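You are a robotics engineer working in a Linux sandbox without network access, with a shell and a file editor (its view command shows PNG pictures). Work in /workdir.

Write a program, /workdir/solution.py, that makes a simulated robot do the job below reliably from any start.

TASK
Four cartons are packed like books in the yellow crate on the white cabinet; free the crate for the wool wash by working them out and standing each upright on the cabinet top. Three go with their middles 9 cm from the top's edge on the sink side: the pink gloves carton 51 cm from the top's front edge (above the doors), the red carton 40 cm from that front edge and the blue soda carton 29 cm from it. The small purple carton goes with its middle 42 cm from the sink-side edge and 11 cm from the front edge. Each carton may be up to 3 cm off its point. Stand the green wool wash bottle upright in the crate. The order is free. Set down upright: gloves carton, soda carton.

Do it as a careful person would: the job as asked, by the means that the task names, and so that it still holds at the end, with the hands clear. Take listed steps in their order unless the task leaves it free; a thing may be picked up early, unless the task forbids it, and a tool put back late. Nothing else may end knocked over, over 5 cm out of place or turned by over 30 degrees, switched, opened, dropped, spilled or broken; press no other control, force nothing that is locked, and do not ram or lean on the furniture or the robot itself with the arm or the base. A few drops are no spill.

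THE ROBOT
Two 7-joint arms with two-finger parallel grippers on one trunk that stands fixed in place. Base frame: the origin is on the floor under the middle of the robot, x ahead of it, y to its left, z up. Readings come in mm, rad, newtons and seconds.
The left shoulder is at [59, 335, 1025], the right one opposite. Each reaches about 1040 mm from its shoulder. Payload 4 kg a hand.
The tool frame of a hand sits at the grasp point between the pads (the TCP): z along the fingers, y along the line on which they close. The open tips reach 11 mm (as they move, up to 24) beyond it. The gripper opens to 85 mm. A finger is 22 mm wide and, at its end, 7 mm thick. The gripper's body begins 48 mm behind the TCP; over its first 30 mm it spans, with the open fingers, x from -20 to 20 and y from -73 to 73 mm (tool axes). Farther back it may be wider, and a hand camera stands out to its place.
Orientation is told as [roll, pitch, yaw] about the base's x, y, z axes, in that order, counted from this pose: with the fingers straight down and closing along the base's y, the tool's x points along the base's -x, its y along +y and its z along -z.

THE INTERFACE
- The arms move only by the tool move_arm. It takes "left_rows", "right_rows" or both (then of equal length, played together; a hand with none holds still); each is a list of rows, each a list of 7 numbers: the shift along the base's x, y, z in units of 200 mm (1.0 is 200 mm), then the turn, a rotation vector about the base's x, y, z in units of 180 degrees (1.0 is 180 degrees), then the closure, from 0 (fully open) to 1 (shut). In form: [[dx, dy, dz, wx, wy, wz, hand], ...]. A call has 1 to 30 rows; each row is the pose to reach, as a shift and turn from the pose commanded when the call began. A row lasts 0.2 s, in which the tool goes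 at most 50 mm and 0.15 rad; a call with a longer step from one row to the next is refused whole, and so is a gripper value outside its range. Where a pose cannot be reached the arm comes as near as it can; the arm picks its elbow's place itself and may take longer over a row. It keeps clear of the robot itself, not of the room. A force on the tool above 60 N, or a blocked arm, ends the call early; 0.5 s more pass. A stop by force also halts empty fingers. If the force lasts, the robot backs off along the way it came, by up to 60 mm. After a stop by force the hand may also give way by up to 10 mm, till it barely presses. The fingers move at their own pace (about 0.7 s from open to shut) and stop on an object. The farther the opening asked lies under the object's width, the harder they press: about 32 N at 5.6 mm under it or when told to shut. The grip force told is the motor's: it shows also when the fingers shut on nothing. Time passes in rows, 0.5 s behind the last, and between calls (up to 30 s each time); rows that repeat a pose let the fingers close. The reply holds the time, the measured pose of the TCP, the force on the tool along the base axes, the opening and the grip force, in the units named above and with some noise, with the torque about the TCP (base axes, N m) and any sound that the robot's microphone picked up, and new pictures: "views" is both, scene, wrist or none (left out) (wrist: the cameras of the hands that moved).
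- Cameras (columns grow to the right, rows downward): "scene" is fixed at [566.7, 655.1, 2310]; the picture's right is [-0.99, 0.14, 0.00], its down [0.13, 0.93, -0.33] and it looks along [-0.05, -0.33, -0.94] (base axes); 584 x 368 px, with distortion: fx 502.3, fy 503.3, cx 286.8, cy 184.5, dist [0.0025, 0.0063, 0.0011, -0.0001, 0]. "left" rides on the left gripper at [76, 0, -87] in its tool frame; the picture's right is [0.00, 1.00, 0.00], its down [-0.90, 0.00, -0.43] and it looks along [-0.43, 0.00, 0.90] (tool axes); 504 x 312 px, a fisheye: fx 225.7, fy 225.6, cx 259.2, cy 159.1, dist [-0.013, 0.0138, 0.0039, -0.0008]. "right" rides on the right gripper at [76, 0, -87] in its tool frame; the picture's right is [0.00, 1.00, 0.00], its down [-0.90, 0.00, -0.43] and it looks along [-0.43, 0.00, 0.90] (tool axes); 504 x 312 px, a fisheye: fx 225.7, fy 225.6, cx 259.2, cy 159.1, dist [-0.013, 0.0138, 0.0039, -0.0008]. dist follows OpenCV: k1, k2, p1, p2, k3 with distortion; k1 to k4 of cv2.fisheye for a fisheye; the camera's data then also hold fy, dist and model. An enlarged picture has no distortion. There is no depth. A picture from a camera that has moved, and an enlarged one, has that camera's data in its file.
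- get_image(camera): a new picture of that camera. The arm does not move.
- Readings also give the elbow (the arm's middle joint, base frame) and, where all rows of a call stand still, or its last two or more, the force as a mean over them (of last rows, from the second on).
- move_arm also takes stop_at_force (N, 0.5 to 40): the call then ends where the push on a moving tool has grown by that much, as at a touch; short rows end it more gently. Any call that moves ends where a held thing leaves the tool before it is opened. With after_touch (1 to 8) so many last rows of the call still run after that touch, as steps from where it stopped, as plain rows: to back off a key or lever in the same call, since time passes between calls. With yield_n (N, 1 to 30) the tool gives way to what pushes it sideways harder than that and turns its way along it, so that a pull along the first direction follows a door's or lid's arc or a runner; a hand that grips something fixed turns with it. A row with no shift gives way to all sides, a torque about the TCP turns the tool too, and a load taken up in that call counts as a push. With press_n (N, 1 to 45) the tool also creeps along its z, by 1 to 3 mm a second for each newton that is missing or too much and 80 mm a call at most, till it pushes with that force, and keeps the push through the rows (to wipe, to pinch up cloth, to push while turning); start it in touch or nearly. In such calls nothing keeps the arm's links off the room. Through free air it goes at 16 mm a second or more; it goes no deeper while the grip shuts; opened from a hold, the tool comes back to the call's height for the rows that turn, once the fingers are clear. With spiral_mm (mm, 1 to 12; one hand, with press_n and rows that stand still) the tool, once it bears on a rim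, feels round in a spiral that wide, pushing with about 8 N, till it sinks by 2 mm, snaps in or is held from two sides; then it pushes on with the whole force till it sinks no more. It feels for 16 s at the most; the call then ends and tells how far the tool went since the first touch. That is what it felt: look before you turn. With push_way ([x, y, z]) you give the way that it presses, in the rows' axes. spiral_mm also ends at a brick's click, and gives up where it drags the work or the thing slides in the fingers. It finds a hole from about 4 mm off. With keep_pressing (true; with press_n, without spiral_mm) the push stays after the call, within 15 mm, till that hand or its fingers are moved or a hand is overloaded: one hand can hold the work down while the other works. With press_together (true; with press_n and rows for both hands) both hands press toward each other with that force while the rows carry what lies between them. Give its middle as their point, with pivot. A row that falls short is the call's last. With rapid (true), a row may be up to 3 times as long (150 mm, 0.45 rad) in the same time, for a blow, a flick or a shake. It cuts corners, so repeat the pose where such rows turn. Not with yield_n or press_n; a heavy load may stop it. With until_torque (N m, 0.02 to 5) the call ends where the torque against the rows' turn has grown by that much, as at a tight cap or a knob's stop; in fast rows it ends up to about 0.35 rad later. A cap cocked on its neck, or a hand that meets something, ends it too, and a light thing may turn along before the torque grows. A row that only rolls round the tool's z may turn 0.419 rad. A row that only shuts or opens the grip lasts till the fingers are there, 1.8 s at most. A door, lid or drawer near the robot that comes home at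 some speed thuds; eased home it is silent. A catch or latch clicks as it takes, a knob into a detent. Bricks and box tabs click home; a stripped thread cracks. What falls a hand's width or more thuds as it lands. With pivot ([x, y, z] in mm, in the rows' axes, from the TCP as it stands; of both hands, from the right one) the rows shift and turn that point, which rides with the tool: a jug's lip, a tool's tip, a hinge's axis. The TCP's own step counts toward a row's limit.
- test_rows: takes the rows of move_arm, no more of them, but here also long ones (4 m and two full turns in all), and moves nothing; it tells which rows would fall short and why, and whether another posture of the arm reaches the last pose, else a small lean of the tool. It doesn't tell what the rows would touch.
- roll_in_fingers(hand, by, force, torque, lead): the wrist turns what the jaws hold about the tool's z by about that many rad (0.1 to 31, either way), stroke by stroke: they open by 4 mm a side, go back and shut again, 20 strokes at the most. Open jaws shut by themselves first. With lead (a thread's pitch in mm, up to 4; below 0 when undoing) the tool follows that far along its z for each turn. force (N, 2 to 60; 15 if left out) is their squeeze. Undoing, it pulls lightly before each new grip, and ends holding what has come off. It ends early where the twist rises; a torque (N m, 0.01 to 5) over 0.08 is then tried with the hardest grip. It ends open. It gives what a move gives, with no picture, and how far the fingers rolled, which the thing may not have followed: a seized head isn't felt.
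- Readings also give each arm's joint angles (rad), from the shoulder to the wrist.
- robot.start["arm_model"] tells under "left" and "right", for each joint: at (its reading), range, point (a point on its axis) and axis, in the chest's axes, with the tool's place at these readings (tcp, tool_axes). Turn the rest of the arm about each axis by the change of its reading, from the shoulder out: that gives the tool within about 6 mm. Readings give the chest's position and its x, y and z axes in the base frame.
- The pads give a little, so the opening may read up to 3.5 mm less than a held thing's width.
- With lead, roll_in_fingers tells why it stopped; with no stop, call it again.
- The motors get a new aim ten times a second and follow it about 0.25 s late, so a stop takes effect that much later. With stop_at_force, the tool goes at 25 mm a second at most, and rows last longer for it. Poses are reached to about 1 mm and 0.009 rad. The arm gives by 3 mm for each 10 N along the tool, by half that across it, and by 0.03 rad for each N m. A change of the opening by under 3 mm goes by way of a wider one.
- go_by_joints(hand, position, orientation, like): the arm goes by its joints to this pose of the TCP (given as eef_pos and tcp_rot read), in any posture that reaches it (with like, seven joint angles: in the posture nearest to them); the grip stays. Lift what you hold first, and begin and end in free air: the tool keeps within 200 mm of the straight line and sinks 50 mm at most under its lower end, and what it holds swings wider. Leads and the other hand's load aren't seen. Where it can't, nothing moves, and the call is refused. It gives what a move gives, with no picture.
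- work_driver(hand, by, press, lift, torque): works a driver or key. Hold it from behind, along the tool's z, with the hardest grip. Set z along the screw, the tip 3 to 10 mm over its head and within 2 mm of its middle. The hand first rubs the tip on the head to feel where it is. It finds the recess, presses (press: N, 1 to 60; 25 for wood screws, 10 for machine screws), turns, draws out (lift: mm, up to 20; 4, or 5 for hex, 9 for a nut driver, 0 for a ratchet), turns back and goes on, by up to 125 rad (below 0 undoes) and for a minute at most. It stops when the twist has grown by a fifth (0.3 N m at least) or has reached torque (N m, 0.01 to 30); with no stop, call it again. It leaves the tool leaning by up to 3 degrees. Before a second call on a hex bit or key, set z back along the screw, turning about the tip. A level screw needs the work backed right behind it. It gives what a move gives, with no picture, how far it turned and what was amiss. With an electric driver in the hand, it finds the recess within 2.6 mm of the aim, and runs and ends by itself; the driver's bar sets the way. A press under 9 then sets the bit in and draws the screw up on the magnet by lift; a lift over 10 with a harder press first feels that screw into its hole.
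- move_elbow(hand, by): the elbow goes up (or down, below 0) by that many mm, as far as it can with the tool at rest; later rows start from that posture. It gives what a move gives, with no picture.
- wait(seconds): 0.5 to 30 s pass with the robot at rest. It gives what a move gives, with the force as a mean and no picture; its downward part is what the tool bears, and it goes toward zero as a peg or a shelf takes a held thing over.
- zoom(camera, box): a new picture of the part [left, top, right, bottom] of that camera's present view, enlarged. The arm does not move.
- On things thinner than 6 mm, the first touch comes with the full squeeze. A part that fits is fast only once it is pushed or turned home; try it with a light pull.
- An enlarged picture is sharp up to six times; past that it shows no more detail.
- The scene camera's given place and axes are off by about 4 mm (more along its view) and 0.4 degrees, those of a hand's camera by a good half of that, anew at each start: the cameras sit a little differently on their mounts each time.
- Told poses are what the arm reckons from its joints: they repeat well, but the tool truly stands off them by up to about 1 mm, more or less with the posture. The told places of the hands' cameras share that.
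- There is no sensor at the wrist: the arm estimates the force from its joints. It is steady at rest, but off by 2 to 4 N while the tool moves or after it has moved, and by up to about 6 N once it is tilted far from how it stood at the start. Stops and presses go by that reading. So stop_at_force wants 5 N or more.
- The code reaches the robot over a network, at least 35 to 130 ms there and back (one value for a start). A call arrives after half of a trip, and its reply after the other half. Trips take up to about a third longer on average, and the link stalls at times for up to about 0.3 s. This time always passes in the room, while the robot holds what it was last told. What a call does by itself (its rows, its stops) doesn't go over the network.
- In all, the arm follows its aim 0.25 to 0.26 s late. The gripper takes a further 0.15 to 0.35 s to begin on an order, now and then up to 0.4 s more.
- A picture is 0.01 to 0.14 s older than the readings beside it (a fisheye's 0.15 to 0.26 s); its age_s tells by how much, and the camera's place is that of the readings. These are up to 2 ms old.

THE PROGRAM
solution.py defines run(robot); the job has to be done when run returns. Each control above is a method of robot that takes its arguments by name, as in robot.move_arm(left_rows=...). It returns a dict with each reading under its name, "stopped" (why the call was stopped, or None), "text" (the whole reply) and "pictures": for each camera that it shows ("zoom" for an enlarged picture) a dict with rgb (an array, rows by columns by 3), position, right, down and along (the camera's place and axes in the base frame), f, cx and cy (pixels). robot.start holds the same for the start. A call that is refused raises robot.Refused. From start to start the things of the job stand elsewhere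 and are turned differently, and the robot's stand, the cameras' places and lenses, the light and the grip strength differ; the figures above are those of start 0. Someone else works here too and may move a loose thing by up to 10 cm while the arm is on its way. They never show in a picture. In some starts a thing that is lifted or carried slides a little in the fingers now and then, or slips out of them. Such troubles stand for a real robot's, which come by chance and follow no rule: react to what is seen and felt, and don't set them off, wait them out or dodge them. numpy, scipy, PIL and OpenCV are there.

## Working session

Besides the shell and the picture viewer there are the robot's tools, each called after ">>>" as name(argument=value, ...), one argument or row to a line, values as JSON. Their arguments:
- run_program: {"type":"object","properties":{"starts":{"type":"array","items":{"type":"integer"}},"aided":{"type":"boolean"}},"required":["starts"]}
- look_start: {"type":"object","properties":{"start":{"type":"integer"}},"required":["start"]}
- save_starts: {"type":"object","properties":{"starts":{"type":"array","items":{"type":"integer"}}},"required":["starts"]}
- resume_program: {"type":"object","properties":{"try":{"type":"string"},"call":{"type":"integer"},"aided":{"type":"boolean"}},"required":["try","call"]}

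Start 0 reads:
clock: 0.0
left_eef_pos: [421.4, 183.4, 1129.5]
left_tcp_rot: [0.0, 0.0, 0.0]
left_wrist_force: [0.0, 0.0, 0.0]
left_torque: [0.0, 0.0, 0.0]
left_finger_gap: 85.1
left_gripper_force: 0.0
left_joint angles: [-0.23, 0.269, -0.834, 1.368, 0.199, 1.59, 2.559]
left_elbow: [162.8, 362.1, 1431.9]
right_eef_pos: [323.6, -191.7, 1187.5]
right_tcp_rot: [0.0, 0.0, 0.0]
right_wrist_force: [0.0, 0.0, 0.0]
right_torque: [0.0, 0.0, 0.0]
right_finger_gap: 85.1
right_gripper_force: 0.2
right_joint angles: [0.56, -0.031, 0.079, 1.438, 0.002, 1.735, 2.66]
right_elbow: [52.1, -340.8, 1445.1]
chest position: [-0.1, 0.1, 1024.7]
chest axes: [[1.0, 0.0, 0.0], [0.0, 1.0, 0.0], [0.0, 0.0, 1.0]]
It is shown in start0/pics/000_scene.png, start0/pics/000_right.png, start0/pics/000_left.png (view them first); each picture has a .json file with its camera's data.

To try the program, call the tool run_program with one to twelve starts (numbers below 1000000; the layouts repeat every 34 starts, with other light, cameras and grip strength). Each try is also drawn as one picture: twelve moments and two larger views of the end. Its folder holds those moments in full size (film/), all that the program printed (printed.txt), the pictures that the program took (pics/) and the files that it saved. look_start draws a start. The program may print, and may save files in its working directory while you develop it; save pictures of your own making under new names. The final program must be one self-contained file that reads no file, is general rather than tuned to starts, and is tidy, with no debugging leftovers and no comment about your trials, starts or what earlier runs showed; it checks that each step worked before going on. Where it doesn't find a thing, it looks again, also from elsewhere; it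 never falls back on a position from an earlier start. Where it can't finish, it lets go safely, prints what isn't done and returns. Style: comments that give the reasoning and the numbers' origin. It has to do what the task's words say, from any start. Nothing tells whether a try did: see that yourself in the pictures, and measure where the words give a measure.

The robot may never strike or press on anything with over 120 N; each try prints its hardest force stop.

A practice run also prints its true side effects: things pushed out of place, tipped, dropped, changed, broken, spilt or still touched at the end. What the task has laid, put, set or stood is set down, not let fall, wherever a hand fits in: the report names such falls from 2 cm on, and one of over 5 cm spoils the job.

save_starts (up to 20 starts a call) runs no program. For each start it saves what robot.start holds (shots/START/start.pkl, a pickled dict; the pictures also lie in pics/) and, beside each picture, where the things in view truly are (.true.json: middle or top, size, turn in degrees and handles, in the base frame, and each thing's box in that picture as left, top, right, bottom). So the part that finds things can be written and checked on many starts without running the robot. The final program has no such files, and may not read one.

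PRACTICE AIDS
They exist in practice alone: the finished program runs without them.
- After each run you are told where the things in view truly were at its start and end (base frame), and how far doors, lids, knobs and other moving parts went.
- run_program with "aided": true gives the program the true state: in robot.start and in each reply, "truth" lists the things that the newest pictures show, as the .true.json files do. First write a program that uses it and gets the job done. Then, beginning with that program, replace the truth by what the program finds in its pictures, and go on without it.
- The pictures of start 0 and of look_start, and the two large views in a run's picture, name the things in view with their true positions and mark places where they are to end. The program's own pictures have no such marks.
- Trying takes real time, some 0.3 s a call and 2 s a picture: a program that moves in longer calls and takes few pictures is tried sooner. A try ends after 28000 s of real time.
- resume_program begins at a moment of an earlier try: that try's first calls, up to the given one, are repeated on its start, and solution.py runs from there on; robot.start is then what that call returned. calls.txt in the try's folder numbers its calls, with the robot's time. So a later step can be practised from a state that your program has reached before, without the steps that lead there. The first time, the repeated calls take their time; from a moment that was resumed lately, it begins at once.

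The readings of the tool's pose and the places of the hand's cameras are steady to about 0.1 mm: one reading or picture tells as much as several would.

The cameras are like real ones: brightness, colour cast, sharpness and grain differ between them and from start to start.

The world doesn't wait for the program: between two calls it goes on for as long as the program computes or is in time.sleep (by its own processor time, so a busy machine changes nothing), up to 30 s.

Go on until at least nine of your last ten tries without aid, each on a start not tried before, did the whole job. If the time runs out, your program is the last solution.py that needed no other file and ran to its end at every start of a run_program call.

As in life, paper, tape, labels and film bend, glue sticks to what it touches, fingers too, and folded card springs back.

```bash
cd /workdir; ls -laR . | head -50; cat start0/pics/*.json; nproc; free -g; python3 -c "import sys, numpy, scipy, cv2; print(sys.version, numpy.__version__, scipy.__version__, cv2.__version__)"
```

```text
.:
total 16
drwxr-xr-x  4 agent agent 4096 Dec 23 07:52 .
drwxr-xr-x 22 root  root  4096 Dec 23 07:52 ..
drwxr-xr-x  2 agent agent 4096 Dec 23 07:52 pics
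drwxr-xr-x  3 agent agent 4096 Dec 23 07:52 start0

./pics:
total 8
drwxr-xr-x 2 agent agent 4096 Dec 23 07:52 .
drwxr-xr-x 4 agent agent 4096 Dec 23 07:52 ..

./start0:
total 12
drwxr-xr-x 3 agent agent 4096 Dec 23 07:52 .
drwxr-xr-x 4 agent agent 4096 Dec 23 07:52 ..
drwxr-xr-x 2 agent agent 4096 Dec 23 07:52 pics

./start0/pics:
total 840
drwxr-xr-x 2 agent agent   4096 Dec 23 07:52 .
drwxr-xr-x 3 agent agent   4096 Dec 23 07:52 ..
-rw-r--r-- 1 agent agent    268 Jan  1  1970 000_left.json
-rw-r--r-- 1 agent agent 250791 Jan  1  1970 000_left.png
-rw-r--r-- 1 agent agent    266 Jan  1  1970 000_right.json
-rw-r--r-- 1 agent agent 256568 Jan  1  1970 000_right.png
-rw-r--r-- 1 agent agent    274 Jan  1  1970 000_scene.json
-rw-r--r-- 1 agent agent 326289 Jan  1  1970 000_scene.png
{"position": [346.1, 184.2, 1216.5], "right": [-0.0016, 1.0, 0.0008], "down": [0.9032, 0.001, 0.4293], "along": [0.4293, 0.0014, -0.9032], "f": 225.7, "cx": 259.2, "cy": 159.1, "fy": 225.6, "dist": [-0.013, 0.0138, 0.0039, -0.0008], "model": "fisheye", "age_s": 0.237}{"position": [246.8, -192.0, 1275.2], "right": [-0.0012, 1.0, 0.0007], "down": [0.9028, 0.0008, 0.43], "along": [0.43, 0.0012, -0.9028], "f": 225.7, "cx": 259.2, "cy": 159.1, "fy": 225.6, "dist": [-0.013, 0.0138, 0.0039, -0.0008], "model": "fisheye", "age_s": 0.202}{"position": [566.7, 655.1, 2310.0], "right": [-0.9905, 0.1375, 0.0], "down": [0.1296, 0.9338, -0.3336], "along": [-0.0459, -0.3304, -0.9427], "f": 502.3, "cx": 286.8, "cy": 184.5, "fy": 503.3, "dist": [0.0025, 0.0063, 0.0011, -0.0001, 0], "model": "radial", "age_s": 0.051}2
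               total        used        free      shared  buff/cache   available
Mem:               3           0           3           0           0           3
Swap:              0           0           0
3.13.15 (main, Aug  5 2026, 12:25:43) [GCC 15.3.0] 2.3.5 1.16.1 4.12.0
```

View /workdir/start0/pics/000_scene.png

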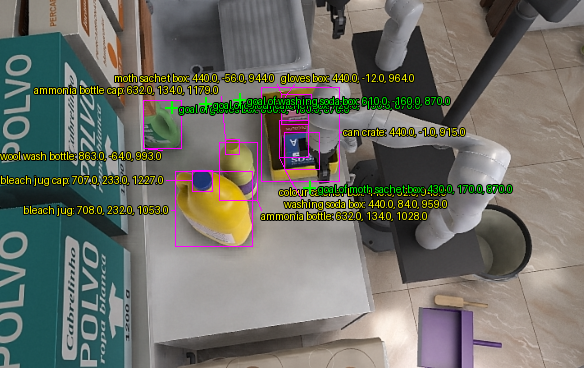

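View /workdir/start0/pics/000_left.png

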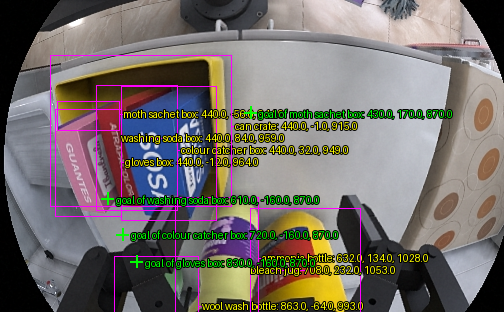

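View /workdir/start0/pics/000_right.png

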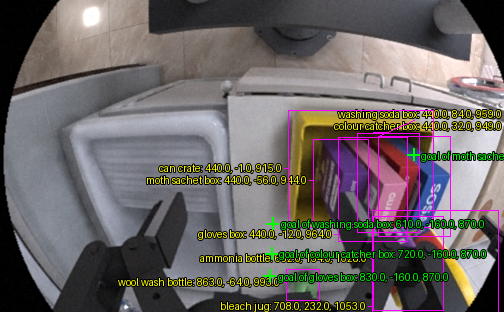

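>>> save_starts(
  starts=[0,1,2,3,4,5,6,7,8,9,10,11,12,13,14,15,16,17,18,19],
)

```text
shots/0: start.pkl, pics/000_scene.true.json, pics/000_right.true.json, pics/000_left.true.json
shots/1: start.pkl, pics/000_scene.true.json, pics/000_right.true.json, pics/000_left.true.json
shots/2: start.pkl, pics/000_scene.true.json, pics/000_right.true.json, pics/000_left.true.json
shots/3: start.pkl, pics/000_scene.true.json, pics/000_right.true.json, pics/000_left.true.json
shots/4: start.pkl, pics/000_scene.true.json, pics/000_right.true.json, pics/000_left.true.json
shots/5: start.pkl, pics/000_scene.true.json, pics/000_right.true.json, pics/000_left.true.json
shots/6: start.pkl, pics/000_scene.true.json, pics/000_right.true.json, pics/000_left.true.json
shots/7: start.pkl, pics/000_scene.true.json, pics/000_right.true.json, pics/000_left.true.json
shots/8: start.pkl, pics/000_scene.true.json, pics/000_right.true.json, pics/000_left.true.json
shots/9: start.pkl, pics/000_scene.true.json, pics/000_right.true.json, pics/000_left.true.json
shots/10: start.pkl, pics/000_scene.true.json, pics/000_right.true.json, pics/000_left.true.json
shots/11: start.pkl, pics/000_scene.true.json, pics/000_right.true.json, pics/000_left.true.json
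shots/12: start.pkl, pics/000_scene.true.json, pics/000_right.true.json, pics/000_left.true.json
shots/13: start.pkl, pics/000_scene.true.json, pics/000_right.true.json, pics/000_left.true.json
shots/14: start.pkl, pics/000_scene.true.json, pics/000_right.true.json, pics/000_left.true.json
shots/15: start.pkl, pics/000_scene.true.json, pics/000_right.true.json, pics/000_left.true.json
shots/16: start.pkl, pics/000_scene.true.json, pics/000_right.true.json, pics/000_left.true.json
shots/17: start.pkl, pics/000_scene.true.json, pics/000_right.true.json, pics/000_left.true.json
shots/18: start.pkl, pics/000_scene.true.json, pics/000_right.true.json, pics/000_left.true.json
shots/19: start.pkl, pics/000_scene.true.json, pics/000_right.true.json, pics/000_left.true.json
```

```bash
cd /workdir; ls -la shots/0 shots/0/pics; cat shots/0/pics/000_scene.true.json; echo; python3 -c "
import pickle
d=pickle.load(open('shots/0/start.pkl','rb'))
for k,v in d.items():
    if k=='pictures':
        for c,p in v.items(): print(c,{a:(b if a!='rgb' else b.shape) for a,b in p.items()})
    else: print(k,repr(v))
"
```

```text
shots/0:
total 1568
drwxr-xr-x  3 agent agent    4096 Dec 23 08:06 .
drwxr-xr-x 22 agent agent    4096 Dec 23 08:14 ..
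drwxr-xr-x  2 agent agent    4096 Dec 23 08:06 pics
-rw-r--r--  1 agent agent 1593160 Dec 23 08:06 start.pkl

shots/0/pics:
total 824
drwxr-xr-x 2 agent agent   4096 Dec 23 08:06 .
drwxr-xr-x 3 agent agent   4096 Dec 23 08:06 ..
-rw-r--r-- 1 agent agent    268 Jan  1  1970 000_left.json
-rw-r--r-- 1 agent agent 241640 Jan  1  1970 000_left.png
-rw-r--r-- 1 agent agent   1810 Jan  1  1970 000_left.true.json
-rw-r--r-- 1 agent agent    266 Jan  1  1970 000_right.json
-rw-r--r-- 1 agent agent 249546 Jan  1  1970 000_right.png
-rw-r--r-- 1 agent agent   1817 Jan  1  1970 000_right.true.json
-rw-r--r-- 1 agent agent    274 Jan  1  1970 000_scene.json
-rw-r--r-- 1 agent agent 315697 Jan  1  1970 000_scene.png
-rw-r--r-- 1 agent agent   1873 Jan  1  1970 000_scene.true.json
{"time_s": 0.0, "things": [{"name": "gloves box", "centre": [440.0, -12.0, 964.0], "size": [100.0, 40.0, 180.0], "yaw": 0.0, "tilt": 0, "foot_top_z": [874.0, 1054.0], "box": [281, 102, 308, 124]}, {"name": "white cabinet top", "top": [620.0, 150.0, 870.0], "size": [760.0, 580.0], "yaw": -90.0}, {"name": "colour catcher box", "centre": [440.0, 32.0, 949.0], "size": [120.0, 40.0, 150.0], "yaw": 0.0, "tilt": 0, "foot_top_z": [874.0, 1024.0], "box": [279, 120, 308, 157]}, {"name": "washing soda box", "centre": [440.0, 84.0, 959.0], "size": [110.0, 55.0, 170.0], "yaw": 0.0, "tilt": 0, "foot_top_z": [874.0, 1044.0], "box": [284, 132, 319, 169]}, {"name": "moth sachet box", "centre": [440.0, -56.0, 944.0], "size": [90.0, 40.0, 140.0], "yaw": 0.0, "tilt": 0, "foot_top_z": [874.0, 1014.0], "box": [281, 94, 311, 105]}, {"name": "wool wash bottle", "centre": [863.0, -64.0, 993.0], "size": [119.0, 70.0, 246.0], "yaw": -12.0, "tilt": 0, "foot_top_z": [870.0, 1116.0], "box": [143, 100, 181, 148]}, {"name": "ammonia bottle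 cap", "centre": [632.0, 134.0, 1179.0], "size": [34.0, 33.0, 23.0], "yaw": -49.0, "tilt": 0, "foot_top_z": [1168.0, 1191.0], "box": [225, 139, 239, 154]}, {"name": "ammonia bottle", "centre": [632.0, 134.0, 1028.0], "size": [89.0, 87.0, 317.0], "yaw": -49.0, "tilt": 0, "foot_top_z": [870.0, 1187.0], "box": [219, 142, 257, 200]}, {"name": "can crate", "centre": [440.0, -1.0, 915.0], "size": [260.0, 200.0, 90.0], "yaw": -90.0, "tilt": 0, "foot_top_z": [870.0, 960.0], "box": [261, 87, 339, 181]}, {"name": "bleach jug cap", "centre": [707.0, 233.0, 1227.0], "size": [46.0, 45.0, 21.0], "yaw": -35.0, "tilt": 0, "foot_top_z": [1217.0, 1238.0], "box": [192, 170, 212, 191]}, {"name": "bleach jug", "centre": [708.0, 232.0, 1053.0], "size": [189.0, 117.0, 362.0], "yaw": -35.0, "tilt": 0, "foot_top_z": [872.0, 1234.0], "box": [175, 171, 252, 246]}]}
stopped None
text 'clock: 0.0\nleft_eef_pos: [421.4, 183.4, 1129.5]\nleft_tcp_rot: [0.0, 0.0, 0.0]\nleft_wrist_force: [0.0, 0.0, 0.0]\nleft_torque: [0.0, 0.0, 0.0]\nleft_finger_gap: 85.1\nleft_gripper_force: 0.0\nleft_joint angles: [-0.23, 0.269, -0.834, 1.368, 0.199, 1.59, 2.559]\nleft_elbow: [162.8, 362.1, 1431.9]\nright_eef_pos: [323.6, -191.7, 1187.5]\nright_tcp_rot: [0.0, 0.0, 0.0]\nright_wrist_force: [0.0, 0.0, 0.0]\nright_torque: [0.0, 0.0, 0.0]\nright_finger_gap: 85.1\nright_gripper_force: 0.2\nright_joint angles: [0.56, -0.031, 0.079, 1.438, 0.002, 1.735, 2.66]\nright_elbow: [52.1, -340.8, 1445.1]\nchest position: [-0.1, 0.1, 1024.7]\nchest axes: [[1.0, 0.0, 0.0], [0.0, 1.0, 0.0], [0.0, 0.0, 1.0]]'
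clock 0.0
left_eef_pos [421.4, 183.4, 1129.5]
left_tcp_rot [0.0, 0.0, 0.0]
left_wrist_force [0.0, 0.0, 0.0]
left_torque [0.0, 0.0, 0.0]
left_finger_gap 85.1
left_gripper_force 0.0
left_joint angles [-0.23, 0.269, -0.834, 1.368, 0.199, 1.59, 2.559]
left_elbow [162.8, 362.1, 1431.9]
right_eef_pos [323.6, -191.7, 1187.5]
right_tcp_rot [0.0, 0.0, 0.0]
right_wrist_force [0.0, 0.0, 0.0]
right_torque [0.0, 0.0, 0.0]
right_finger_gap 85.1
right_gripper_force 0.2
right_joint angles [0.56, -0.031, 0.079, 1.438, 0.002, 1.735, 2.66]
right_elbow [52.1, -340.8, 1445.1]
chest position [-0.1, 0.1, 1024.7]
chest axes [[1.0, 0.0, 0.0], [0.0, 1.0, 0.0], [0.0, 0.0, 1.0]]
scene {'position': array([ 566.7,  655.1, 2310. ]), 'right': array([-0.9905,  0.1375,  0.    ]), 'down': array([ 0.1296,  0.9338, -0.3336]), 'along': array([-0.0459, -0.3304, -0.9427]), 'f': 502.3, 'cx': 286.8, 'cy': 184.5, 'fy': 503.3, 'dist': array([ 0.0025,  0.0063,  0.0011, -0.0001,  0.    ]), 'model': 'radial', 'age_s': 0.051, 'rgb': (368, 584, 3)}
right {'position': array([ 246.8, -192. , 1275.2]), 'right': array([-1.2e-03,  1.0e+00,  7.0e-04]), 'down': array([9.028e-01, 8.000e-04, 4.300e-01]), 'along': array([ 0.43  ,  0.0012, -0.9028]), 'f': 225.7, 'cx': 259.2, 'cy': 159.1, 'fy': 225.6, 'dist': array([-0.013 ,  0.0138,  0.0039, -0.0008]), 'model': 'fisheye', 'age_s': 0.202, 'rgb': (312, 504, 3)}
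left {'position': array([ 346.1,  184.2, 1216.5]), 'right': array([-1.6e-03,  1.0e+00,  8.0e-04]), 'down': array([0.9032, 0.001 , 0.4293]), 'along': array([ 0.4293,  0.0014, -0.9032]), 'f': 225.7, 'cx': 259.2, 'cy': 159.1, 'fy': 225.6, 'dist': array([-0.013 ,  0.0138,  0.0039, -0.0008]), 'model': 'fisheye', 'age_s': 0.237, 'rgb': (312, 504, 3)}
arm_model {'left': {'at': [-0.23003, 0.26878, -0.83427, 1.36886, 0.19827, 1.59017, 2.55935], 'range': [[-3.05433, 3.05433], [-2.19911, 2.19911], [-3.05433, 3.05433], [0.03491, 2.53073], [-3.05433, 3.05433], [-2.04204, 2.04204], [-3.05433, 3.05433]], 'point': [[60.0, 330.0, -128.4], [58.8, 335.2, 0.0], [111.7, 354.2, 202.8], [162.6, 361.7, 406.9], [333.2, 241.9, 412.0], [421.6, 183.5, 414.0], [421.4, 183.5, 246.6]], 'axis': [[0.0, 0.0, -1.0], [-0.2281, 0.9736, 0.0], [0.2585, 0.0606, 0.9641], [0.5422, 0.8169, -0.1967], [0.8351, -0.5498, 0.0186], [0.5499, 0.8352, 0.0002], [-0.0004, 0.0006, -1.0]], 'slides': [False, False, False, False, False, False, False], 'tcp': [421.4, 183.5, 104.5], 'tool_axes': [[-1.0, 0.0001, 0.0004], [0.0001, 1.0, 0.0006], [-0.0004, 0.0006, -1.0]]}, 'right': {'at': [0.56043, -0.03176, 0.07854, 1.4378, 0.00209, 1.73538, 2.65936], 'range': [[-3.05433, 3.05433], [-2.19911, 2.19911], [-3.05433, 3.05433], [0.03491, 2.53073], [-3.05433, 3.05433], [-2.04204, 2.04204], [-3.05433, 3.05433]], 'point': [[60.0, -330.0, -128.4], [62.9, -334.6, 0.0], [60.6, -343.5, 210.3], [52.0, -341.4, 420.6], [231.2, -240.5, 454.7], [323.8, -192.0, 472.1], [323.7, -191.8, 304.6]], 'axis': [[0.0, 0.0, 1.0], [-0.5316, 0.847, 0.0], [0.0269, 0.0169, -0.9995], [-0.4635, 0.8861, 0.0025], [-0.8743, -0.4569, -0.1639], [-0.4632, 0.8862, 0.0004], [0.0001, -0.0003, 1.0]], 'slides': [False, False, False, False, False, False, False], 'tcp': [323.6, -191.7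, 162.6], 'tool_axes': [[-1.0, 0.0005, 0.0001], [0.0005, 1.0, 0.0003], [-0.0001, 0.0003, -1.0]]}}
```

>>> save_starts(
  starts=[20,21,22,23,24,25,26,27,28,29,30,31,32,33,34,35,36,37,38,39],
)

```text
shots/20: start.pkl, pics/000_scene.true.json, pics/000_right.true.json, pics/000_left.true.json
shots/21: start.pkl, pics/000_scene.true.json, pics/000_right.true.json, pics/000_left.true.json
shots/22: start.pkl, pics/000_scene.true.json, pics/000_right.true.json, pics/000_left.true.json
shots/23: start.pkl, pics/000_scene.true.json, pics/000_right.true.json, pics/000_left.true.json
shots/24: start.pkl, pics/000_scene.true.json, pics/000_right.true.json, pics/000_left.true.json
shots/25: start.pkl, pics/000_scene.true.json, pics/000_right.true.json, pics/000_left.true.json
shots/26: start.pkl, pics/000_scene.true.json, pics/000_right.true.json, pics/000_left.true.json
shots/27: start.pkl, pics/000_scene.true.json, pics/000_right.true.json, pics/000_left.true.json
shots/28: start.pkl, pics/000_scene.true.json, pics/000_right.true.json, pics/000_left.true.json
shots/29: start.pkl, pics/000_scene.true.json, pics/000_right.true.json, pics/000_left.true.json
shots/30: start.pkl, pics/000_scene.true.json, pics/000_right.true.json, pics/000_left.true.json
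shots/31: start.pkl, pics/000_scene.true.json, pics/000_right.true.json, pics/000_left.true.json
shots/32: start.pkl, pics/000_scene.true.json, pics/000_right.true.json, pics/000_left.true.json
shots/33: start.pkl, pics/000_scene.true.json, pics/000_right.true.json, pics/000_left.true.json
shots/34: start.pkl, pics/000_scene.true.json, pics/000_right.true.json, pics/000_left.true.json
shots/35: start.pkl, pics/000_scene.true.json, pics/000_right.true.json, pics/000_left.true.json
shots/36: start.pkl, pics/000_scene.true.json, pics/000_right.true.json, pics/000_left.true.json
shots/37: start.pkl, pics/000_scene.true.json, pics/000_right.true.json, pics/000_left.true.json
shots/38: start.pkl, pics/000_scene.true.json, pics/000_right.true.json, pics/000_left.true.json
shots/39: start.pkl, pics/000_scene.true.json, pics/000_right.true.json, pics/000_left.true.json
```

```bash
cd /workdir; cat > summ.py <<'E'
import json,glob,pickle
for s in range(40):
    th={}
    for c in ['left','right','scene']:
        for t in json.load(open(f'shots/{s}/pics/000_{c}.true.json'))['things']: th[t['name']]=t
    d=pickle.load(open(f'shots/{s}/start.pkl','rb'))
    print('==',s,d['left_eef_pos'],d['right_eef_pos'],d['chest position'],d['pictures']['scene']['position'])
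    for n in sorted(th):
        t=th[n]
        if 'cap' in n: continue
        print('   %-20s'%n,t.get('centre',t.get('top')),t['size'],t['yaw'],t.get('tilt'))
E
python3 summ.py | head -150
```

```text
== 0 [421.4, 183.4, 1129.5] [323.6, -191.7, 1187.5] [-0.1, 0.1, 1024.7] [ 566.7  655.1 2310. ]
   ammonia bottle       [632.0, 134.0, 1028.0] [89.0, 87.0, 317.0] -49.0 0
   bleach jug           [708.0, 232.0, 1053.0] [189.0, 117.0, 362.0] -35.0 0
   can crate            [440.0, -1.0, 915.0] [260.0, 200.0, 90.0] -90.0 0
   colour catcher box   [440.0, 32.0, 949.0] [120.0, 40.0, 150.0] 0.0 0
   gloves box           [440.0, -12.0, 964.0] [100.0, 40.0, 180.0] 0.0 0
   moth sachet box      [440.0, -56.0, 944.0] [90.0, 40.0, 140.0] 0.0 0
   washing soda box     [440.0, 84.0, 959.0] [110.0, 55.0, 170.0] 0.0 0
   white cabinet top    [620.0, 150.0, 870.0] [760.0, 580.0] -90.0 None
   wool wash bottle     [863.0, -64.0, 993.0] [119.0, 70.0, 246.0] -12.0 0
== 1 [344.3, 150.8, 1208.2] [427.1, -169.6, 1153.0] [0.0, 0.1, 1024.9] [ 414.9  517.4 1998. ]
   ammonia bottle       [632.0, 120.0, 1028.0] [89.0, 87.0, 317.0] -49.0 0
   bleach jug           [708.0, 218.0, 1053.0] [189.0, 117.0, 362.0] -35.0 0
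   can crate            [440.0, -15.0, 915.0] [260.0, 200.0, 90.0] -90.0 0
   colour catcher box   [440.0, 18.0, 949.0] [120.0, 40.0, 150.0] 0.0 0
   gloves box           [440.0, -26.0, 964.0] [100.0, 40.0, 180.0] 0.0 0
   moth sachet box      [440.0, -70.0, 944.0] [90.0, 40.0, 140.0] 0.0 0
   washing soda box     [409.0, 83.0, 959.0] [110.0, 55.0, 170.0] 0.0 0
   white cabinet top    [620.0, 150.0, 870.0] [760.0, 580.0] -90.0 None
   wool wash bottle     [811.0, -33.0, 993.0] [119.0, 70.0, 246.0] 144.0 0
== 2 [351.5, 133.8, 1154.3] [431.3, -159.6, 1108.1] [0.1, -0.2, 1024.8] [ 397.5  421.3 2014.9]
   ammonia bottle       [632.0, 134.0, 1028.0] [89.0, 87.0, 317.0] -49.0 0
   bleach jug           [708.0, 232.0, 1053.0] [189.0, 117.0, 362.0] -35.0 0
   can crate            [440.0, -1.0, 915.0] [260.0, 200.0, 90.0] -90.0 0
   colour catcher box   [440.0, 32.0, 949.0] [120.0, 40.0, 150.0] 0.0 0
   gloves box           [440.0, -12.0, 964.0] [100.0, 40.0, 180.0] 0.0 0
   moth sachet box      [440.0, -56.0, 944.0] [90.0, 40.0, 140.0] 0.0 0
   washing soda box     [440.0, 84.0, 959.0] [110.0, 55.0, 170.0] 0.0 0
   white cabinet top    [620.0, 150.0, 870.0] [760.0, 580.0] -90.0 None
   wool wash bottle     [797.0, 51.0, 993.0] [119.0, 70.0, 246.0] 75.0 0
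== 3 [367.3, 81.5, 1202.3] [413.0, -201.5, 1134.4] [-0.1, 0.1, 1024.7] [ 493.9  335.1 2045.2]
   ammonia bottle       [632.0, 82.0, 1028.0] [89.0, 87.0, 317.0] -49.0 0
   bleach jug           [708.0, 180.0, 1053.0] [189.0, 117.0, 362.0] -35.0 0
   can crate            [440.0, -53.0, 915.0] [260.0, 200.0, 90.0] -90.0 0
   colour catcher box   [440.0, -20.0, 949.0] [120.0, 40.0, 150.0] 0.0 0
   gloves box           [440.0, -64.0, 964.0] [100.0, 40.0, 180.0] 0.0 0
   moth sachet box      [440.0, -108.0, 944.0] [90.0, 40.0, 140.0] 0.0 0
   washing soda box     [440.0, 32.0, 959.0] [110.0, 55.0, 170.0] 0.0 0
   white cabinet top    [620.0, 150.0, 870.0] [760.0, 580.0] -90.0 None
   wool wash bottle     [823.0, -58.0, 993.0] [119.0, 70.0, 246.0] 123.0 0
== 4 [424.2, 177.3, 1138.0] [412.9, -202.6, 1160.6] [-0.0, -0.0, 1024.9] [ 527.4  562.9 2340. ]
   ammonia bottle       [632.0, 91.0, 1028.0] [89.0, 87.0, 317.0] -49.0 0
   bleach jug           [708.0, 189.0, 1053.0] [189.0, 117.0, 362.0] -35.0 0
   can crate            [440.0, -43.0, 915.0] [260.0, 200.0, 90.0] -90.0 0
   colour catcher box   [440.0, -11.0, 949.0] [120.0, 40.0, 150.0] 0.0 0
   gloves box           [440.0, -55.0, 964.0] [100.0, 40.0, 180.0] 0.0 0
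   moth sachet box      [440.0, -99.0, 944.0] [90.0, 40.0, 140.0] 0.0 0
   washing soda box     [476.0, 55.0, 959.0] [110.0, 55.0, 170.0] 0.0 0
   white cabinet top    [620.0, 150.0, 870.0] [760.0, 580.0] -90.0 None
   wool wash bottle     [873.0, -72.0, 993.0] [119.0, 70.0, 246.0] -8.0 0
== 5 [442.2, 125.3, 1130.3] [349.1, -140.6, 1205.1] [0.2, -0.1, 1024.8] [ 463.  -692.8 1589.9]
   ammonia bottle       [682.0, 126.0, 1028.0] [89.0, 87.0, 317.0] -49.0 0
   bleach jug           [758.0, 224.0, 1053.0] [189.0, 117.0, 362.0] -35.0 0
   can crate            [490.0, -9.0, 915.0] [260.0, 200.0, 90.0] -90.0 0
   colour catcher box   [490.0, 24.0, 949.0] [120.0, 40.0, 150.0] 0.0 0
   gloves box           [490.0, -20.0, 964.0] [100.0, 40.0, 180.0] 0.0 0
   moth sachet box      [490.0, -64.0, 944.0] [90.0, 40.0, 140.0] 0.0 0
   washing soda box     [490.0, 76.0, 959.0] [110.0, 55.0, 170.0] 0.0 0
   white cabinet top    [670.0, 150.0, 870.0] [760.0, 580.0] -90.0 None
   wool wash bottle     [758.0, -19.0, 993.0] [119.0, 70.0, 246.0] -107.0 0
== 6 [443.2, 123.3, 1108.1] [410.6, -208.5, 1158.5] [0.1, -0.1, 1025.0] [  21.    26.8 1506.9]
   ammonia bottle       [601.0, 55.0, 1028.0] [89.0, 87.0, 317.0] -49.0 0
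   bleach jug           [677.0, 153.0, 1053.0] [189.0, 117.0, 362.0] -35.0 0
   can crate            [410.0, -80.0, 915.0] [260.0, 200.0, 90.0] -90.0 0
   colour catcher box   [409.0, -47.0, 949.0] [120.0, 40.0, 150.0] 0.0 0
   gloves box           [409.0, -91.0, 964.0] [100.0, 40.0, 180.0] 0.0 0
   moth sachet box      [409.0, -135.0, 944.0] [90.0, 40.0, 140.0] 0.0 0
   washing soda box     [450.0, 15.0, 959.0] [110.0, 55.0, 170.0] 0.0 0
   white cabinet top    [620.0, 150.0, 870.0] [760.0, 580.0] -90.0 None
   wool wash bottle     [773.0, -79.0, 993.0] [119.0, 70.0, 246.0] 2.0 0
== 7 [425.1, 174.3, 1129.6] [434.1, -151.3, 1135.4] [0.1, -0.2, 1024.8] [ 723.4  498.3 2005.2]
   ammonia bottle       [649.0, 105.0, 1028.0] [89.0, 87.0, 317.0] -49.0 0
   bleach jug           [725.0, 203.0, 1053.0] [189.0, 117.0, 362.0] -35.0 0
   can crate            [457.0, -30.0, 915.0] [260.0, 200.0, 90.0] -90.0 0
   colour catcher box   [457.0, 3.0, 949.0] [120.0, 40.0, 150.0] 0.0 0
   gloves box           [457.0, -41.0, 964.0] [100.0, 40.0, 180.0] 0.0 0
   moth sachet box      [457.0, -85.0, 944.0] [90.0, 40.0, 140.0] 0.0 0
   washing soda box     [457.0, 55.0, 959.0] [110.0, 55.0, 170.0] 0.0 0
   white cabinet top    [670.0, 200.0, 870.0] [760.0, 580.0] -90.0 None
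   wool wash bottle     [946.0, 109.0, 993.0] [119.0, 70.0, 246.0] -141.0 0
== 8 [451.6, 86.2, 1108.0] [336.4, -168.4, 1213.9] [0.1, -0.0, 1024.8] [ 528.1  565.5 2341.4]
   ammonia bottle       [682.0, 58.0, 1028.0] [89.0, 87.0, 317.0] -49.0 0
   bleach jug           [758.0, 156.0, 1053.0] [189.0, 117.0, 362.0] -35.0 0
   can crate            [490.0, -77.0, 915.0] [260.0, 200.0, 90.0] -90.0 0
   colour catcher box   [490.0, -44.0, 949.0] [120.0, 40.0, 150.0] 0.0 0
   gloves box           [490.0, -88.0, 964.0] [100.0, 40.0, 180.0] 0.0 0
   moth sachet box      [490.0, -132.0, 944.0] [90.0, 40.0, 140.0] 0.0 0
   washing soda box     [457.0, 21.0, 959.0] [110.0, 55.0, 170.0] 0.0 0
   white cabinet top    [670.0, 100.0, 870.0] [760.0, 580.0] -90.0 None
   wool wash bottle     [831.0, -79.0, 993.0] [119.0, 70.0, 246.0] 122.0 0
== 9 [430.5, 161.8, 1108.0] [338.8, -164.1, 1208.5] [0.0, -0.1, 1024.7] [  19.6    8.9 1498.6]
   ammonia bottle       [632.0, 110.0, 1028.0] [89.0, 87.0, 317.0] -49.0 0
   bleach jug           [708.0, 208.0, 1053.0] [189.0, 117.0, 362.0] -35.0 0
   can crate            [440.0, -25.0, 915.0] [260.0, 200.0, 90.0] -90.0 0
   colour catcher box   [440.0, 8.0, 949.0] [120.0, 40.0, 150.0] 0.0 0
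   gloves box           [440.0, -36.0, 964.0] [100.0, 40.0, 180.0] 0.0 0
   moth sachet box      [440.0, -80.0, 944.0] [90.0, 40.0, 140.0] 0.0 0
   washing soda box     [440.0, 60.0, 959.0] [110.0, 55.0, 170.0] 0.0 0
   white cabinet top    [620.0, 150.0, 870.0] [760.0, 580.0] -90.0 None
   wool wash bottle     [754.0, -38.0, 993.0] [119.0, 70.0, 246.0] 5.0 0
== 10 [420.5, 185.7, 1107.8] [433.1, -154.5, 1128.5] [-0.1, 0.1, 1024.8] [ 509.7  823.8 1833.9]
   ammonia bottle       [732.0, 149.0, 1028.0] [89.0, 87.0, 317.0] -49.0 0
   bleach jug           [808.0, 247.0, 1053.0] [189.0, 117.0, 362.0] -35.0 0
   can crate            [540.0, 14.0, 915.0] [260.0, 200.0, 90.0] -90.0 0
   colour catcher box   [540.0, 47.0, 949.0] [120.0, 40.0, 150.0] 0.0 0
   gloves box           [540.0, 3.0, 964.0] [100.0, 40.0, 180.0] 0.0 0
   moth sachet box      [540.0, -41.0, 944.0] [90.0, 40.0, 140.0] 0.0 0
   washing soda box     [573.0, 108.0, 959.0] [110.0, 55.0, 170.0] 0.0 0
   white cabinet top    [720.0, 200.0, 870.0] [760.0, 580.0] -90.0 None
   wool wash bottle     [949.0, 93.0, 993.0] [119.0, 70.0, 246.0] 4.0 0
== 11 [368.5, 75.1, 1183.5] [340.1, -160.8, 1181.6] [0.1, 0.0, 1024.7] [ 276.8  799.4 2160.3]
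   ammonia bottle       [682.0, 62.0, 1028.0] [89.0, 87.0, 317.0] -49.0 0
   bleach jug           [758.0, 160.0, 1053.0] [189.0, 117.0, 362.0] -35.0 0
   can crate            [490.0, -73.0, 915.0] [260.0, 200.0, 90.0] -90.0 0
   colour catcher box   [490.0, -40.0, 949.0] [120.0, 40.0, 150.0] 0.0 0
   gloves box           [490.0, -84.0, 964.0] [100.0, 40.0, 180.0] 0.0 0
   moth sachet box      [490.0, -128.0, 944.0] [90.0, 40.0, 140.0] 0.0 0
   washing soda box     [512.0, 23.0, 959.0] [110.0, 55.0, 170.0] 0.0 0
   white cabinet top    [670.0, 100.0, 870.0] [760.0, 580.0] -90.0 None
   wool wash bottle     [947.0, 62.0, 993.0] [119.0, 70.0, 246.0] -88.0 0
== 12 [450.0, 90.9, 1108.2] [405.6, -216.4, 1162.1] [-0.1, 0.1, 1024.8] [ 247.   309.7 2029. ]
   ammonia bottle       [606.0, 55.0, 1028.0] [89.0, 87.0, 317.0] -49.0 0
   bleach jug           [682.0, 153.0, 1053.0] [189.0, 117.0, 362.0] -35.0 0
   can crate            [414.0, -80.0, 915.0] [260.0, 200.0, 90.0] -90.0 0
   colour catcher box   [414.0, -47.0, 949.0] [120.0, 40.0, 150.0] 0.0 0
   gloves box           [414.0, -91.0, 964.0] [100.0, 40.0, 180.0] 0.0 0
   moth sachet box      [414.0, -135.0, 944.0] [90.0, 40.0, 140.0] 0.0 0
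   washing soda box     [389.0, 14.0, 959.0] [110.0, 55.0, 170.0] 0.0 0
   white cabinet top    [620.0, 150.0, 870.0] [760.0, 580.0] -90.0 None
   wool wash bottle     [708.0, -18.0, 993.0] [119.0, 70.0, 246.0] -35.0 0
== 13 [364.2, 93.4, 1205.6] [345.3, -149.2, 1183.5] [-0.1, 0.1, 1024.6] [ 478.1  478.3 2006.4]
   ammonia bottle       [632.0, 113.0, 1028.0] [89.0, 87.0, 317.0] -49.0 0
   bleach jug           [708.0, 211.0, 1053.0] [189.0, 117.0, 362.0] -35.0 0
   can crate            [440.0, -22.0, 915.0] [260.0, 200.0, 90.0] -90.0 0
   colour catcher box   [440.0, 11.0, 949.0] [120.0, 40.0, 150.0] 0.0 0
   gloves box           [440.0, -33.0, 964.0] [100.0, 40.0, 180.0] 0.0 0
   moth sachet box      [440.0, -77.0, 944.0] [90.0, 40.0, 140.0] 0.0 0
   washing soda box     [445.0, 71.0, 959.0] [110.0, 55.0, 170.0] 0.0 0
   white cabinet top    [620.0, 150.0, 870.0] [760.0, 580.0] -90.0 None
   wool wash bottle     [681.0, -19.0, 993.0] [119.0, 70.0, 246.0] -175.0 0
== 14 [324.1, 191.2, 1190.8] [353.3, -128.8, 1155.0] [0.0, -0.1, 1024.8] [ 445.5  396.7 2038.4]
   ammonia bottle       [614.0, 155.0, 1028.0] [89.0, 87.0, 317.0] -49.0 0
   bleach jug           [690.0, 253.0, 1053.0] [189.0, 117.0, 362.0] -35.0 0
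   can crate            [422.0, 20.0, 915.0] [260.0, 200.0, 90.0] -90.0 0
   colour catcher box   [422.0, 53.0, 949.0] [120.0, 40.0, 150.0] 0.0 0
   gloves box           [422.0, 9.0, 964.0] [100.0, 40.0, 180.0] 0.0 0
   moth sachet box      [422.0, -35.0, 944.0] [90.0, 40.0, 140.0] 0.0 0
   washing soda box     [422.0, 105.0, 959.0] [110.0, 55.0, 170.0] 0.0 0
   white cabinet top    [620.0, 250.0, 870.0] [760.0, 580.0] -90.0 None
   wool wash bottle     [885.0, 155.0, 993.0] [119.0, 70.0, 246.0] -180.0 0Traceback (most recent call last):
  File "/workdir/summ.py", line 11, in <module>
    print('   %-20s'%n,t.get('centre',t.get('top')),t['size'],t['yaw'],t.get('tilt'))
    ~~~~~^^^^^^^^^^^^^^^^^^^^^^^^^^^^^^^^^^^^^^^^^^^^^^^^^^^^^^^^^^^^^^^^^^^^^^^^^^^^
BrokenPipeError: [Errno 32] Broken pipe
```

```bash
cd /workdir; mkdir -p v; cat > mont.py <<'E'
import sys,cv2,numpy as np,pickle
def mont(ims,cols):
    h,w=ims[0].shape[:2]
    rows=(len(ims)+cols-1)//cols
    M=np.zeros((rows*h,cols*w,3),np.uint8)
    for i,im in enumerate(ims): M[i//cols*h:(i//cols+1)*h,i%cols*w:(i%cols+1)*w]=im
    return M
if __name__=='__main__':
  for k in range(3):
    ims=[]
    for s in range(k*12,k*12+12):
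        im=cv2.imread(f'shots/{s}/pics/000_scene.png'); cv2.putText(im,str(s),(5,25),0,0.9,(0,0,255),2); ims.append(im)
    cv2.imwrite(f'v/scene{k}.png',mont(ims,3))
E
python3 mont.py
```

```text
(no output)
```

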